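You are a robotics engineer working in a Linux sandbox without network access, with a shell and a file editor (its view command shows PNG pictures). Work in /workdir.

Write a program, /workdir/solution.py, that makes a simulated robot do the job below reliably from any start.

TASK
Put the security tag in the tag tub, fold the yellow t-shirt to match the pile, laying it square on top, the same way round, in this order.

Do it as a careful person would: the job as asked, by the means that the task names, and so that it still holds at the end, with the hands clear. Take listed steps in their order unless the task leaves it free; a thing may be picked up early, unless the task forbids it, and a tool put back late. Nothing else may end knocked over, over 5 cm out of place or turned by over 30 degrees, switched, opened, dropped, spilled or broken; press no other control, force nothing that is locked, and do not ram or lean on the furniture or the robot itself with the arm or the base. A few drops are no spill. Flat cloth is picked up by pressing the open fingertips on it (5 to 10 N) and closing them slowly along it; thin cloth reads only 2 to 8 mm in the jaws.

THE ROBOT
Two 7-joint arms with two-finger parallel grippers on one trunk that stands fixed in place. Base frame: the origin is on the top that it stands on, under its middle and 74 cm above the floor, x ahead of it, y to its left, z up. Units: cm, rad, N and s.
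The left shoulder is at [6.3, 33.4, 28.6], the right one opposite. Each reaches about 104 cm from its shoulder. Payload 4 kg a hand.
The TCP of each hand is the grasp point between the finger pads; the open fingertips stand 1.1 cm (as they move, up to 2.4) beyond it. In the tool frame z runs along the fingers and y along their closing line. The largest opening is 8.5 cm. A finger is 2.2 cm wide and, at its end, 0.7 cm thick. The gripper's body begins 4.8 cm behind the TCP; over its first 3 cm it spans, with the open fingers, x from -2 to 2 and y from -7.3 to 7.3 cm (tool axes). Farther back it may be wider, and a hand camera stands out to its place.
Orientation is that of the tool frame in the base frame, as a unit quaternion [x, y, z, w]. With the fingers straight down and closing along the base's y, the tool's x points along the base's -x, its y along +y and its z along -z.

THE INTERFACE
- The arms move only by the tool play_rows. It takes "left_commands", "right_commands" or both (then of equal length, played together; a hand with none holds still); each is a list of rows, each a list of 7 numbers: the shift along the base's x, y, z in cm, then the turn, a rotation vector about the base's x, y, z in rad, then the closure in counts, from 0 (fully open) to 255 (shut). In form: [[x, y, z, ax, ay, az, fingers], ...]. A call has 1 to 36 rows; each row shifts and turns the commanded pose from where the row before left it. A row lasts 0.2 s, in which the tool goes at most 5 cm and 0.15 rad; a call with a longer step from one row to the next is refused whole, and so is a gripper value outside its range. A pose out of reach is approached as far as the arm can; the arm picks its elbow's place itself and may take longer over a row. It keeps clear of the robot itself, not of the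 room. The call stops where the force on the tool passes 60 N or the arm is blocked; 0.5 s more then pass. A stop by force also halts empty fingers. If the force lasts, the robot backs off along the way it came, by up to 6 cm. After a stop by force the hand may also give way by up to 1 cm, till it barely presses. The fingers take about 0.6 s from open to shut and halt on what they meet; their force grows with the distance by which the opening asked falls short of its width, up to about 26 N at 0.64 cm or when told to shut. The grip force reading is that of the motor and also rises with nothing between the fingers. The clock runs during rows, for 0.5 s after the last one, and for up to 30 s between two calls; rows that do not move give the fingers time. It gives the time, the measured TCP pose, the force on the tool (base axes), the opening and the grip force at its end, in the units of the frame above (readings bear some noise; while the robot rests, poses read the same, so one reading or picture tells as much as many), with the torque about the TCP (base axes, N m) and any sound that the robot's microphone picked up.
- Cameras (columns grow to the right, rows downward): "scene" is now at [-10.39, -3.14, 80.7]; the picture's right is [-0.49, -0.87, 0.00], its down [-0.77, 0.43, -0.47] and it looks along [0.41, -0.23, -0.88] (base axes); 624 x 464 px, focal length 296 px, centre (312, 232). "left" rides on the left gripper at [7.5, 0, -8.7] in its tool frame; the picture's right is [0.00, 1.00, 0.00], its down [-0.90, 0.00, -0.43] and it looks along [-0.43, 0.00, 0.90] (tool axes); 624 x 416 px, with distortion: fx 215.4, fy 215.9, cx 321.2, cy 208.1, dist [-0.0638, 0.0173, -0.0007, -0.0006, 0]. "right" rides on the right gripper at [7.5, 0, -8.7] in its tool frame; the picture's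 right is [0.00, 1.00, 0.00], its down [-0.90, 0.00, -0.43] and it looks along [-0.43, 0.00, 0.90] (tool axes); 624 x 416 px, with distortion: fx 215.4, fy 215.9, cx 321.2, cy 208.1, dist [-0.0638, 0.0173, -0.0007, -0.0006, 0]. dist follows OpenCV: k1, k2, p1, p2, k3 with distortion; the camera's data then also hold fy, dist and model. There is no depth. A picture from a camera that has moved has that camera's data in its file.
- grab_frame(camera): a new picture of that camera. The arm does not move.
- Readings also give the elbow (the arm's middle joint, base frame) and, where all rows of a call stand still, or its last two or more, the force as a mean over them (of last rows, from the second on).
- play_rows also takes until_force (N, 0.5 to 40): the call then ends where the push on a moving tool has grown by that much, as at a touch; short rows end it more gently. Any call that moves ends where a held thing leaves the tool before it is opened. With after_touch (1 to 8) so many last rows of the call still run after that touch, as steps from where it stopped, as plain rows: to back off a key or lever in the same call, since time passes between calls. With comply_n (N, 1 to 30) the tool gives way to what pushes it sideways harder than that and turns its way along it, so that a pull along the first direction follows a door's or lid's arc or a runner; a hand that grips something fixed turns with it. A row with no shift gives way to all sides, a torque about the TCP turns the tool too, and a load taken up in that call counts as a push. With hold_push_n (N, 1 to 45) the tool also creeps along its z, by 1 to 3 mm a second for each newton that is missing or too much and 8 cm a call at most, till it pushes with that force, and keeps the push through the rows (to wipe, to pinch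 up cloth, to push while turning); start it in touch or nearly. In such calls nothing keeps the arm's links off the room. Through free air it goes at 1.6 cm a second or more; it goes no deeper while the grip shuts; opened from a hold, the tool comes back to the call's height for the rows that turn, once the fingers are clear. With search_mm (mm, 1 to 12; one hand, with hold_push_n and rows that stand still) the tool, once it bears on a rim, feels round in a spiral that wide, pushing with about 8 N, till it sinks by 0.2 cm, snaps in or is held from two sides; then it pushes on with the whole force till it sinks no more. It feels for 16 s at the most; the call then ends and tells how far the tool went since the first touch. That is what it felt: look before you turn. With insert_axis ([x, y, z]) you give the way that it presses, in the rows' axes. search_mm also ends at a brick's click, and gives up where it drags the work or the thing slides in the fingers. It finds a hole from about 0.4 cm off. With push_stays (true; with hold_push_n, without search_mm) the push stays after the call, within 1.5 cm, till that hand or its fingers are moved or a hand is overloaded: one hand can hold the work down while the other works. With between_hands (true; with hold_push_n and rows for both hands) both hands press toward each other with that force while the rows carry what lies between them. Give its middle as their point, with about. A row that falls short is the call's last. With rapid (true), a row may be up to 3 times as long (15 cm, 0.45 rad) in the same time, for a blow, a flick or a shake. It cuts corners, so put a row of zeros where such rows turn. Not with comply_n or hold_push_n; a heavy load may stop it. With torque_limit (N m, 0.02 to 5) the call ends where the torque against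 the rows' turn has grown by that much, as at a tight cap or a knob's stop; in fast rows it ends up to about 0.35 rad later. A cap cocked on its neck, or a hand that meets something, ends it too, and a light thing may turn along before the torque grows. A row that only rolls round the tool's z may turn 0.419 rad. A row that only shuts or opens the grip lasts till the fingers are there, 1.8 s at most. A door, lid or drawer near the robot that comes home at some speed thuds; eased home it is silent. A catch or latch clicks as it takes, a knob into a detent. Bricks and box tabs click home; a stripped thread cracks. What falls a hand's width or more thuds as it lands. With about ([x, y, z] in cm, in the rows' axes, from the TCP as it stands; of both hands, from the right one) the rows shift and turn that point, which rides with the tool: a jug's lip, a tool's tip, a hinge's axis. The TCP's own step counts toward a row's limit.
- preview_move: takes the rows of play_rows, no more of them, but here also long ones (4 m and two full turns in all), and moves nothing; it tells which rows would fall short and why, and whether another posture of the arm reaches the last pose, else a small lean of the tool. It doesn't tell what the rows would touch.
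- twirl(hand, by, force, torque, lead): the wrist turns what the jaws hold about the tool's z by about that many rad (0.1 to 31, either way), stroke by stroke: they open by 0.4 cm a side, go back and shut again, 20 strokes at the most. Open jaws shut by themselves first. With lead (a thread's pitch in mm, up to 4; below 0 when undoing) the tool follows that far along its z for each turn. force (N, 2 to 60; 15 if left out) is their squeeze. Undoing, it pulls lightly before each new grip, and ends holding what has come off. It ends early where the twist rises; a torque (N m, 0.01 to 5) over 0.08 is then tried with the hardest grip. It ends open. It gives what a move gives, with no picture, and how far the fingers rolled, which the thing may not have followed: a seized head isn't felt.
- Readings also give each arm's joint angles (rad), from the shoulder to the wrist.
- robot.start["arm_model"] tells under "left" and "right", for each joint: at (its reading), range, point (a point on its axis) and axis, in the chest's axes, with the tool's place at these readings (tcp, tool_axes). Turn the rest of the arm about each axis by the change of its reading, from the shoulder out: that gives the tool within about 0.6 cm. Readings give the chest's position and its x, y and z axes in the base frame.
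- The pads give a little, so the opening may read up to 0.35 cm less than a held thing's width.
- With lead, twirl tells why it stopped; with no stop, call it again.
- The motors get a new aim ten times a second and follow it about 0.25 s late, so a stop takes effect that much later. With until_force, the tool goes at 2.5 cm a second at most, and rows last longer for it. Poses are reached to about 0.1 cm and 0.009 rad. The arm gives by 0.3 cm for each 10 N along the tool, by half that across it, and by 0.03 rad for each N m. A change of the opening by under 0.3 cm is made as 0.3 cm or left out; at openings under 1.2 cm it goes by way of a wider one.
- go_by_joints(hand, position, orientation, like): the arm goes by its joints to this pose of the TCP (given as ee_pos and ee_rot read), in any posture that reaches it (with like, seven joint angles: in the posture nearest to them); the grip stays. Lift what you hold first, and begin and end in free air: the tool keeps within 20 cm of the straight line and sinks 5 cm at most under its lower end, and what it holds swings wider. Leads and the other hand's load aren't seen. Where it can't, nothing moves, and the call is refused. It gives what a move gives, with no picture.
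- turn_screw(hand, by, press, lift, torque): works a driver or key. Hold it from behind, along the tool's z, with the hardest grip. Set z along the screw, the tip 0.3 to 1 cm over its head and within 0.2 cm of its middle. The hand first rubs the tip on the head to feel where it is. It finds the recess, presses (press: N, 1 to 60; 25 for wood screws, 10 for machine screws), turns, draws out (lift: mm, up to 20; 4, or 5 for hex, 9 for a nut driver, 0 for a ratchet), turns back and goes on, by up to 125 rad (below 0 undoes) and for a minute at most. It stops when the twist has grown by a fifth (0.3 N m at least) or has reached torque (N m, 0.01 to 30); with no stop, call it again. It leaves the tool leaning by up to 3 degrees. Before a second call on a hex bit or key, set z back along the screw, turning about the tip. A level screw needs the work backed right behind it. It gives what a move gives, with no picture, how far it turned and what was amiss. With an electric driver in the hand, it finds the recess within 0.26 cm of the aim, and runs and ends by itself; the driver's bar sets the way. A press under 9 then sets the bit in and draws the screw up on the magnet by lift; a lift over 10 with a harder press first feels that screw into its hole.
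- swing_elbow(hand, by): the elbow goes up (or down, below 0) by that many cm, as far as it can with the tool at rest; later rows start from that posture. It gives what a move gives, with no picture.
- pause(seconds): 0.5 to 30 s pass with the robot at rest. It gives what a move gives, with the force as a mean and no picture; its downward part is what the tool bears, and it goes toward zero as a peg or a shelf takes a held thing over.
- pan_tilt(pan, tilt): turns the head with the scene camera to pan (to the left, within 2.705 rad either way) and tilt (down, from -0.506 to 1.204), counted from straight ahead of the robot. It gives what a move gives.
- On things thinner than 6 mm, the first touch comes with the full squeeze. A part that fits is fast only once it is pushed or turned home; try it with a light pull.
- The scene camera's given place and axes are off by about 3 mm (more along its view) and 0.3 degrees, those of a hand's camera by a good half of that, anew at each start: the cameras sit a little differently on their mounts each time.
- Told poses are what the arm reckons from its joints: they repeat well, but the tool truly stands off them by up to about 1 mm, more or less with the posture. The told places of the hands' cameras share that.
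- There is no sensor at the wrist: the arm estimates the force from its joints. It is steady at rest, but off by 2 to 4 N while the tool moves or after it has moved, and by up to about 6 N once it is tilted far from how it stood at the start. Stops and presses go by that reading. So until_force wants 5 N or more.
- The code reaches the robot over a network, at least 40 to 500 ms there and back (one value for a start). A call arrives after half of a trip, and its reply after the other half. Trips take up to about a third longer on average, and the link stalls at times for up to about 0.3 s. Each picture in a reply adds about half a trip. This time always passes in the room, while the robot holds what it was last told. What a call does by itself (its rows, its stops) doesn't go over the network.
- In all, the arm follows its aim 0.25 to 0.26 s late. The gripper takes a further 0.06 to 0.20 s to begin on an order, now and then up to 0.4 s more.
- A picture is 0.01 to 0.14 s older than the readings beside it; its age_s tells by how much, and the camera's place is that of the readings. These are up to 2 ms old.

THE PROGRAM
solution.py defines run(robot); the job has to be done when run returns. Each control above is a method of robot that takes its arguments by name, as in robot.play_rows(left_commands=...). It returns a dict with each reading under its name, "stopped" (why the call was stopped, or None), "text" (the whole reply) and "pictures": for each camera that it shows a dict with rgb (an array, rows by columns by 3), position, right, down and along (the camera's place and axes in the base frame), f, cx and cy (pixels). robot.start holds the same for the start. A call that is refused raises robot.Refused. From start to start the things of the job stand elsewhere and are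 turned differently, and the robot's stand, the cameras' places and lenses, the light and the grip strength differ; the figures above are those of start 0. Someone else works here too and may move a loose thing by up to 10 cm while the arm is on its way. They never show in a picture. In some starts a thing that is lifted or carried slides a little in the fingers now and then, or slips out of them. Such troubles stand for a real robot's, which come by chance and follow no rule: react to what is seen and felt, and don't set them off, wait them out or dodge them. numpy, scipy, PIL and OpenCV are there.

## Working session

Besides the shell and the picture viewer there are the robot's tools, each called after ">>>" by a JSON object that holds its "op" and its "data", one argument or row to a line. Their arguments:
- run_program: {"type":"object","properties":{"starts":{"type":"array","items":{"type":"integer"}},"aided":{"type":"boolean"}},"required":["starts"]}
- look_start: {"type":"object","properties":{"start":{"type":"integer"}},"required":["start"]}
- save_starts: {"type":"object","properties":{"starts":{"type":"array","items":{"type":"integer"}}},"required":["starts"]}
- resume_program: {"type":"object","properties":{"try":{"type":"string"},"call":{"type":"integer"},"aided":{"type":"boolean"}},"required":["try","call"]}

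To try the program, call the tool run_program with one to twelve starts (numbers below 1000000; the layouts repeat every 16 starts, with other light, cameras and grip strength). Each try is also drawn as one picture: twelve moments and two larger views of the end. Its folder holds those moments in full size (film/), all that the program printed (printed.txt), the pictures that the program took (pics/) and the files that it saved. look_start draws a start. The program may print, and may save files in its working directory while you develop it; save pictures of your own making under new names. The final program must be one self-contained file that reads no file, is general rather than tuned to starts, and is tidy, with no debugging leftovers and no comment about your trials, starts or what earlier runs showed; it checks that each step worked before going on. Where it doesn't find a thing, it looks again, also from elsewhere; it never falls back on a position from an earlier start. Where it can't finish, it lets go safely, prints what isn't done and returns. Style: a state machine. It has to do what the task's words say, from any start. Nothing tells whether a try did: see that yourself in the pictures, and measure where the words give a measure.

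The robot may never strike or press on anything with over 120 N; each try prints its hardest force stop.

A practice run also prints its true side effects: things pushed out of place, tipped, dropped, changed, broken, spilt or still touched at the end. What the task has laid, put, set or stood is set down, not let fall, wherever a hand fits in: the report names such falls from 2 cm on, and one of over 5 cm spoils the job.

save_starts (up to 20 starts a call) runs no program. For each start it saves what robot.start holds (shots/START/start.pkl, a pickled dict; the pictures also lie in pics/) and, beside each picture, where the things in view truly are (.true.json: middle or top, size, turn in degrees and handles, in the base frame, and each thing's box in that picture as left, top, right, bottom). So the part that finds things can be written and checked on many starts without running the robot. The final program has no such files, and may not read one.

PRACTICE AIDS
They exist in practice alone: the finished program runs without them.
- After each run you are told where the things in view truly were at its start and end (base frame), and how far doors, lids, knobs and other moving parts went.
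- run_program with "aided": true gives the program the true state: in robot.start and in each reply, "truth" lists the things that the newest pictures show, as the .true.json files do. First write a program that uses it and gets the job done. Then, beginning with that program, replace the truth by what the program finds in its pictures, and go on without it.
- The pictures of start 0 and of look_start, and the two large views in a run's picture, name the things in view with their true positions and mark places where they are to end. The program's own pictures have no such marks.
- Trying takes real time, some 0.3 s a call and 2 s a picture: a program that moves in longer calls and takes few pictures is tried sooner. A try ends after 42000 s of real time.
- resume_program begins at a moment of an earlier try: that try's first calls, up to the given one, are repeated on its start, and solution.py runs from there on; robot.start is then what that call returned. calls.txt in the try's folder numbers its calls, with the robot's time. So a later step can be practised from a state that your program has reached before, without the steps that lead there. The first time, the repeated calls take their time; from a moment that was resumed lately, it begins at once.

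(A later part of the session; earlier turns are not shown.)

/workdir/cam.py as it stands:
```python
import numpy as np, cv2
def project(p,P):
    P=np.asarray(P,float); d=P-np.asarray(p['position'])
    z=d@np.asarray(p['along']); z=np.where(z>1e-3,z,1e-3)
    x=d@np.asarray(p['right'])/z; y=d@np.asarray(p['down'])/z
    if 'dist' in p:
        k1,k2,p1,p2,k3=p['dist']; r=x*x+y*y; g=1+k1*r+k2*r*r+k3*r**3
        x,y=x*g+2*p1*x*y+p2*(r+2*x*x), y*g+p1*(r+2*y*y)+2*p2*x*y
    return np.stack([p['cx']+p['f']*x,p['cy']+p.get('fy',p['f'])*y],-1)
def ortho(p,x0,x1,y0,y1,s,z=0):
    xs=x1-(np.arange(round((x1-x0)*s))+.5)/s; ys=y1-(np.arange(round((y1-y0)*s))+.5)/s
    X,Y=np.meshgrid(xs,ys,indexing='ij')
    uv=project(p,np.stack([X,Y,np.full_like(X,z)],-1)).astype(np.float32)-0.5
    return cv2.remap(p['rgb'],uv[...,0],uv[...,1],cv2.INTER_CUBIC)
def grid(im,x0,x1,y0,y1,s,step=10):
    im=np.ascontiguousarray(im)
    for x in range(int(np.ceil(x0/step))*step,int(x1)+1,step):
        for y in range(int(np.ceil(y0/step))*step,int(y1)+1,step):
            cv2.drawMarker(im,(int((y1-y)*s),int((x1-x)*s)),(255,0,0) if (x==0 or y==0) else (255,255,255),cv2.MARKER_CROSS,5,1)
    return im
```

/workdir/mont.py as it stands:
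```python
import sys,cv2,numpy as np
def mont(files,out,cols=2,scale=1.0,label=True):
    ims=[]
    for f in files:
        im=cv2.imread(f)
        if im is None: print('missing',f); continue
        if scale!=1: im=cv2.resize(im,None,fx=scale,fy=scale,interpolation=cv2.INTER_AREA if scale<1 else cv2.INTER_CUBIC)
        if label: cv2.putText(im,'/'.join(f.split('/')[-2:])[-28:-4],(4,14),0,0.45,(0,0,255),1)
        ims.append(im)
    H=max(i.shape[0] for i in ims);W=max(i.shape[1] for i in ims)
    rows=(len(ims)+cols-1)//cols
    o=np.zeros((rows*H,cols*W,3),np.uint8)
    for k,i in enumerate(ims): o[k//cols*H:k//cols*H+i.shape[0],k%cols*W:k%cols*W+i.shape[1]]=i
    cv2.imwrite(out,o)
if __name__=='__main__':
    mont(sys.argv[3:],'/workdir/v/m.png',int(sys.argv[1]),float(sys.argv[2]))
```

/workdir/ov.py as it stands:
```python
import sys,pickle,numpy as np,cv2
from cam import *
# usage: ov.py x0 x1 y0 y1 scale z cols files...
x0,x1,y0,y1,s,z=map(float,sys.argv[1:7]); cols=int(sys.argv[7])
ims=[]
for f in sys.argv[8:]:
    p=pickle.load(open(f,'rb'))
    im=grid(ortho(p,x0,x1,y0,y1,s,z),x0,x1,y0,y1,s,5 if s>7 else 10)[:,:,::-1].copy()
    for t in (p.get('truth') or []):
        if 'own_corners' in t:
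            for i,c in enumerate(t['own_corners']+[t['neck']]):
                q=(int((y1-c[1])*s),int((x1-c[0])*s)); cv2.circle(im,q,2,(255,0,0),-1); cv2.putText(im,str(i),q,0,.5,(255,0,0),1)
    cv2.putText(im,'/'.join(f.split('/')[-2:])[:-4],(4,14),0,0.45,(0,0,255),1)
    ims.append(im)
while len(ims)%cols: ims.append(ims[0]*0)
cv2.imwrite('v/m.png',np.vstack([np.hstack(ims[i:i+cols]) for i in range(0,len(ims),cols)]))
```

View /workdir/v/m.png

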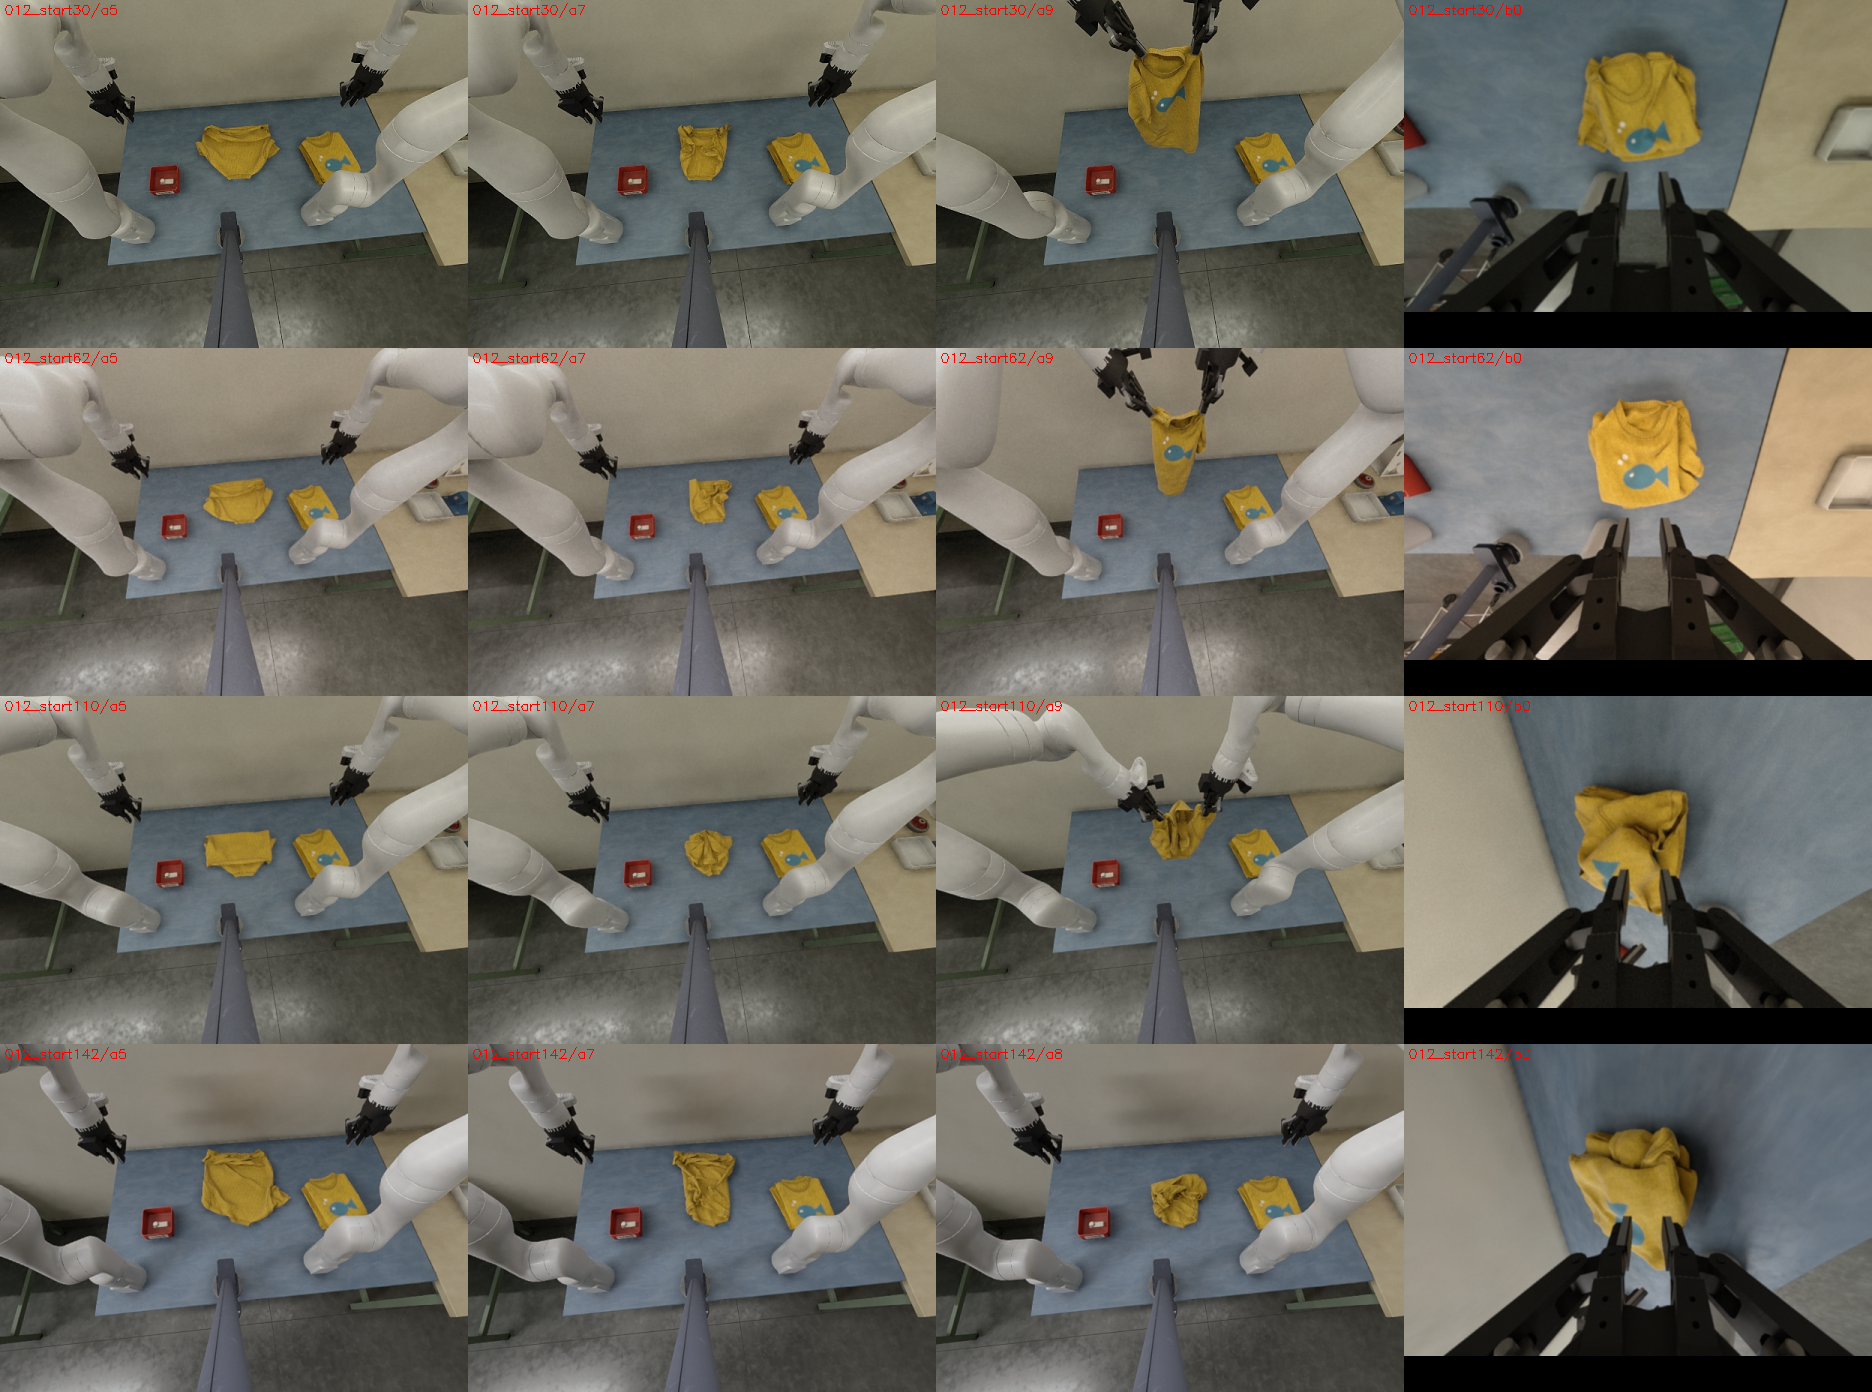

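```bash
cd /workdir; python mont.py 4 0.75 runs/006_start{1,4,6,13}/{tag,tub,pile,shirt}.png
```

```text
(no output)
```

View /workdir/v/m.png

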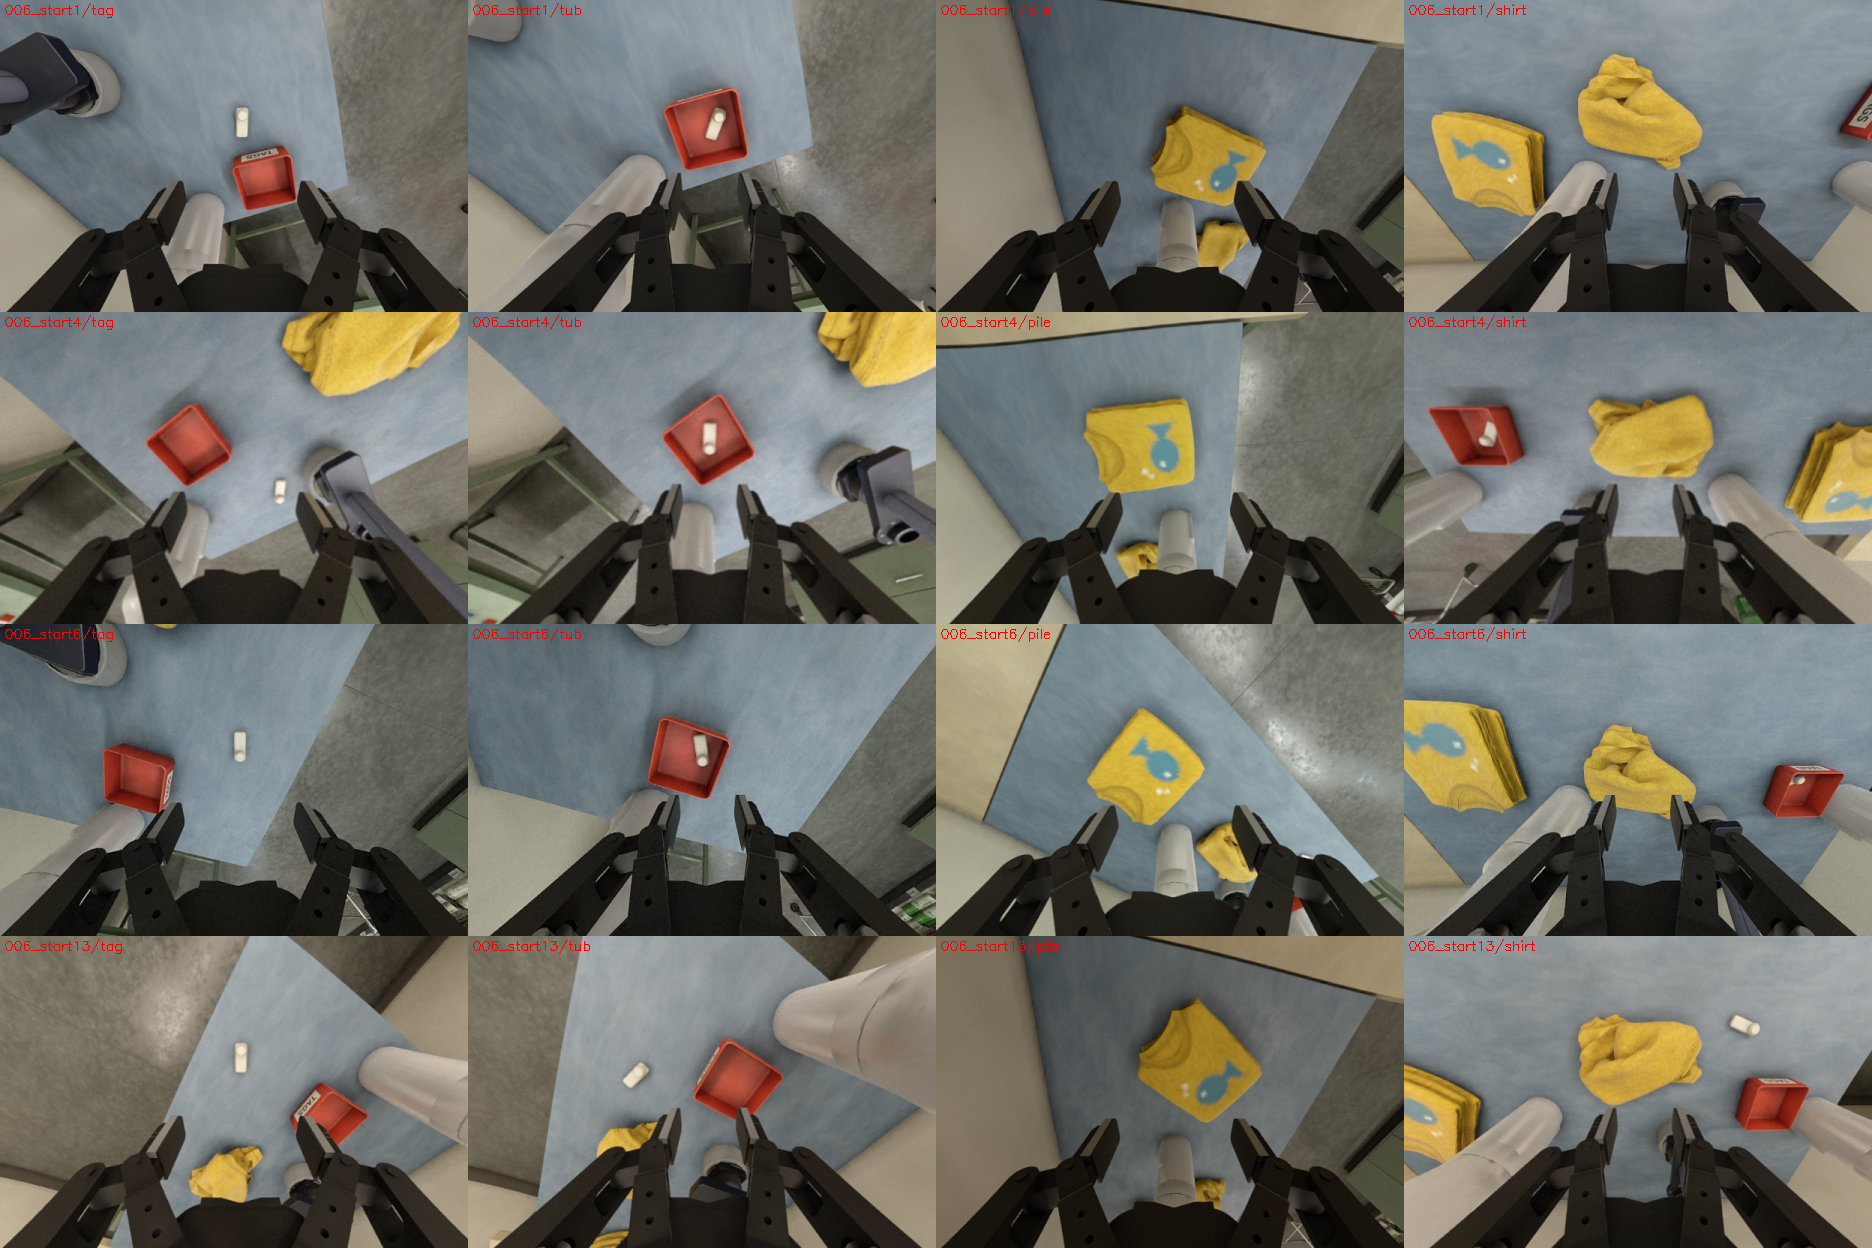

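```bash
cd /workdir; python ov.py 12 56 -34 20 9 0.5 4 runs/013_start14/c{0,1,2,3}.pkl runs/012_start{14,30,62}/a5.pkl runs/012_start14/a0.pkl runs/012_start{14,30,62}/a7.pkl runs/012_start14/a2.pkl; grep -h -A1 "rows=9" runs/012_start{30,62}/log.txt | grep "^#" | cut -c1-200
```

```text
#9 t=29.6 rows=9 real=124 r [26.6, 2.1, 0.2] [240.0, -0.0, 0.0] F[-1.3, 1.3, 3.0] w0.29
#14 t=45.0 rows=9 real=122 l [36.3, -0.9, 0.2] [77.0, 0.0, -0.0] F[-1.5, -0.4, 2.1] w0.43
#20 t=63.9 rows=9 real=106 l [17.8, 3.9, 0.3] [92.0, 0.0, 0.0] F[-0.6, -1.4, -0.3] w0.52 r [18.3, -21.2, 0.5] [271.0, 1.0, -21.0] F[-1.2, 0.9, 3.9] w0.49
#27 t=82.0 rows=9 real=32 l [35.6, 7.8, 1.2] [180.0, 0.0, 0.0] F[-2.2, -0.5, 1.1] w4.09 r [35.0, -24.5, 1.0] [180.0, -0.0, 0.0] F[-1.3, -0.7, 0.1] w4.12
#28 t=85.0 rows=9 real=115 l [35.6, 7.7, 0.5] [180.0, 0.0, 0.0] F[-1.3, -1.3, 4.6] w0.72 r [35.2, -24.5, 0.2] [180.0, 0.0, 0.0] F[0.1, -0.1, 5.7] w0.23
#29 t=87.4 rows=9 real=80 l [35.7, -2.4, 1.2] [180.0, 0.0, 35.0] F[-2.3, -1.0, 0.5] w0.64 r [35.1, -24.6, 0.4] [180.0, 0.0, 32.0] F[-1.1, -0.4, 9.2] w0.23
#31 t=92.7 rows=9 real=79 l [38.1, 31.0, 24.1] [180.0, 0.0, 0.0] F[-0.7, 0.6, -0.3] w2.44
#38 t=109.5 rows=9 real=67 l [24.3, 0.9, 0.7] [90.0, 0.0, -23.0] F[-1.0, -0.7, -0.9] w0.23 r [25.3, -10.6, 0.4] [90.0, 1.0, 7.0] F[1.9, 0.0, 8.7] w0.32
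#9 t=32.3 rows=9 real=139 r [26.6, 1.9, 0.1] [240.0, -0.0, 0.0] F[1.7, -0.5, 3.2] w0.33
#14 t=48.0 rows=9 real=140 l [36.0, -1.1, 0.2] [65.0, 0.0, -0.0] F[-1.0, -0.6, 4.2] w0.35
#20 t=67.8 rows=9 real=80 l [16.9, 5.2, 0.2] [95.0, 0.0, -0.0] F[-3.4, 0.7, 5.4] w0.55 r [19.1, -20.6, 0.5] [275.0, 2.0, -19.0] F[1.7, -1.3, 7.8] w0.47
#27 t=87.5 rows=9 real=35 l [35.5, 9.3, 0.9] [180.0, -0.0, 0.0] F[-2.1, 1.2, 0.5] w5.05 r [36.7, -24.0, 0.8] [180.0, -0.0, -0.0] F[1.1, -0.5, 1.3] w5.0
#28 t=89.9 rows=9 real=90 l [35.5, 9.2, 0.3] [180.0, -0.0, -0.0] F[-0.5, -2.0, 4.3] w0.68 r [36.9, -23.8, 0.4] [180.0, 1.0, 0.0] F[1.1, 0.7, 11.4] w0.45
#34 t=106.1 rows=9 real=59 r [37.8, -45.2, 23.9] [180.0, -0.0, -0.0] F[0.0, -1.7, 0.6] w2.45
#38 t=113.8 rows=9 real=112 l [28.5, -0.8, 0.8] [90.0, 0.0, -34.0] F[0.3, 0.6, -0.6] w0.33 r [26.6, -15.0, 0.4] [90.0, 1.0, 3.0] F[3.5, -1.9, 12.2] w0.4
```

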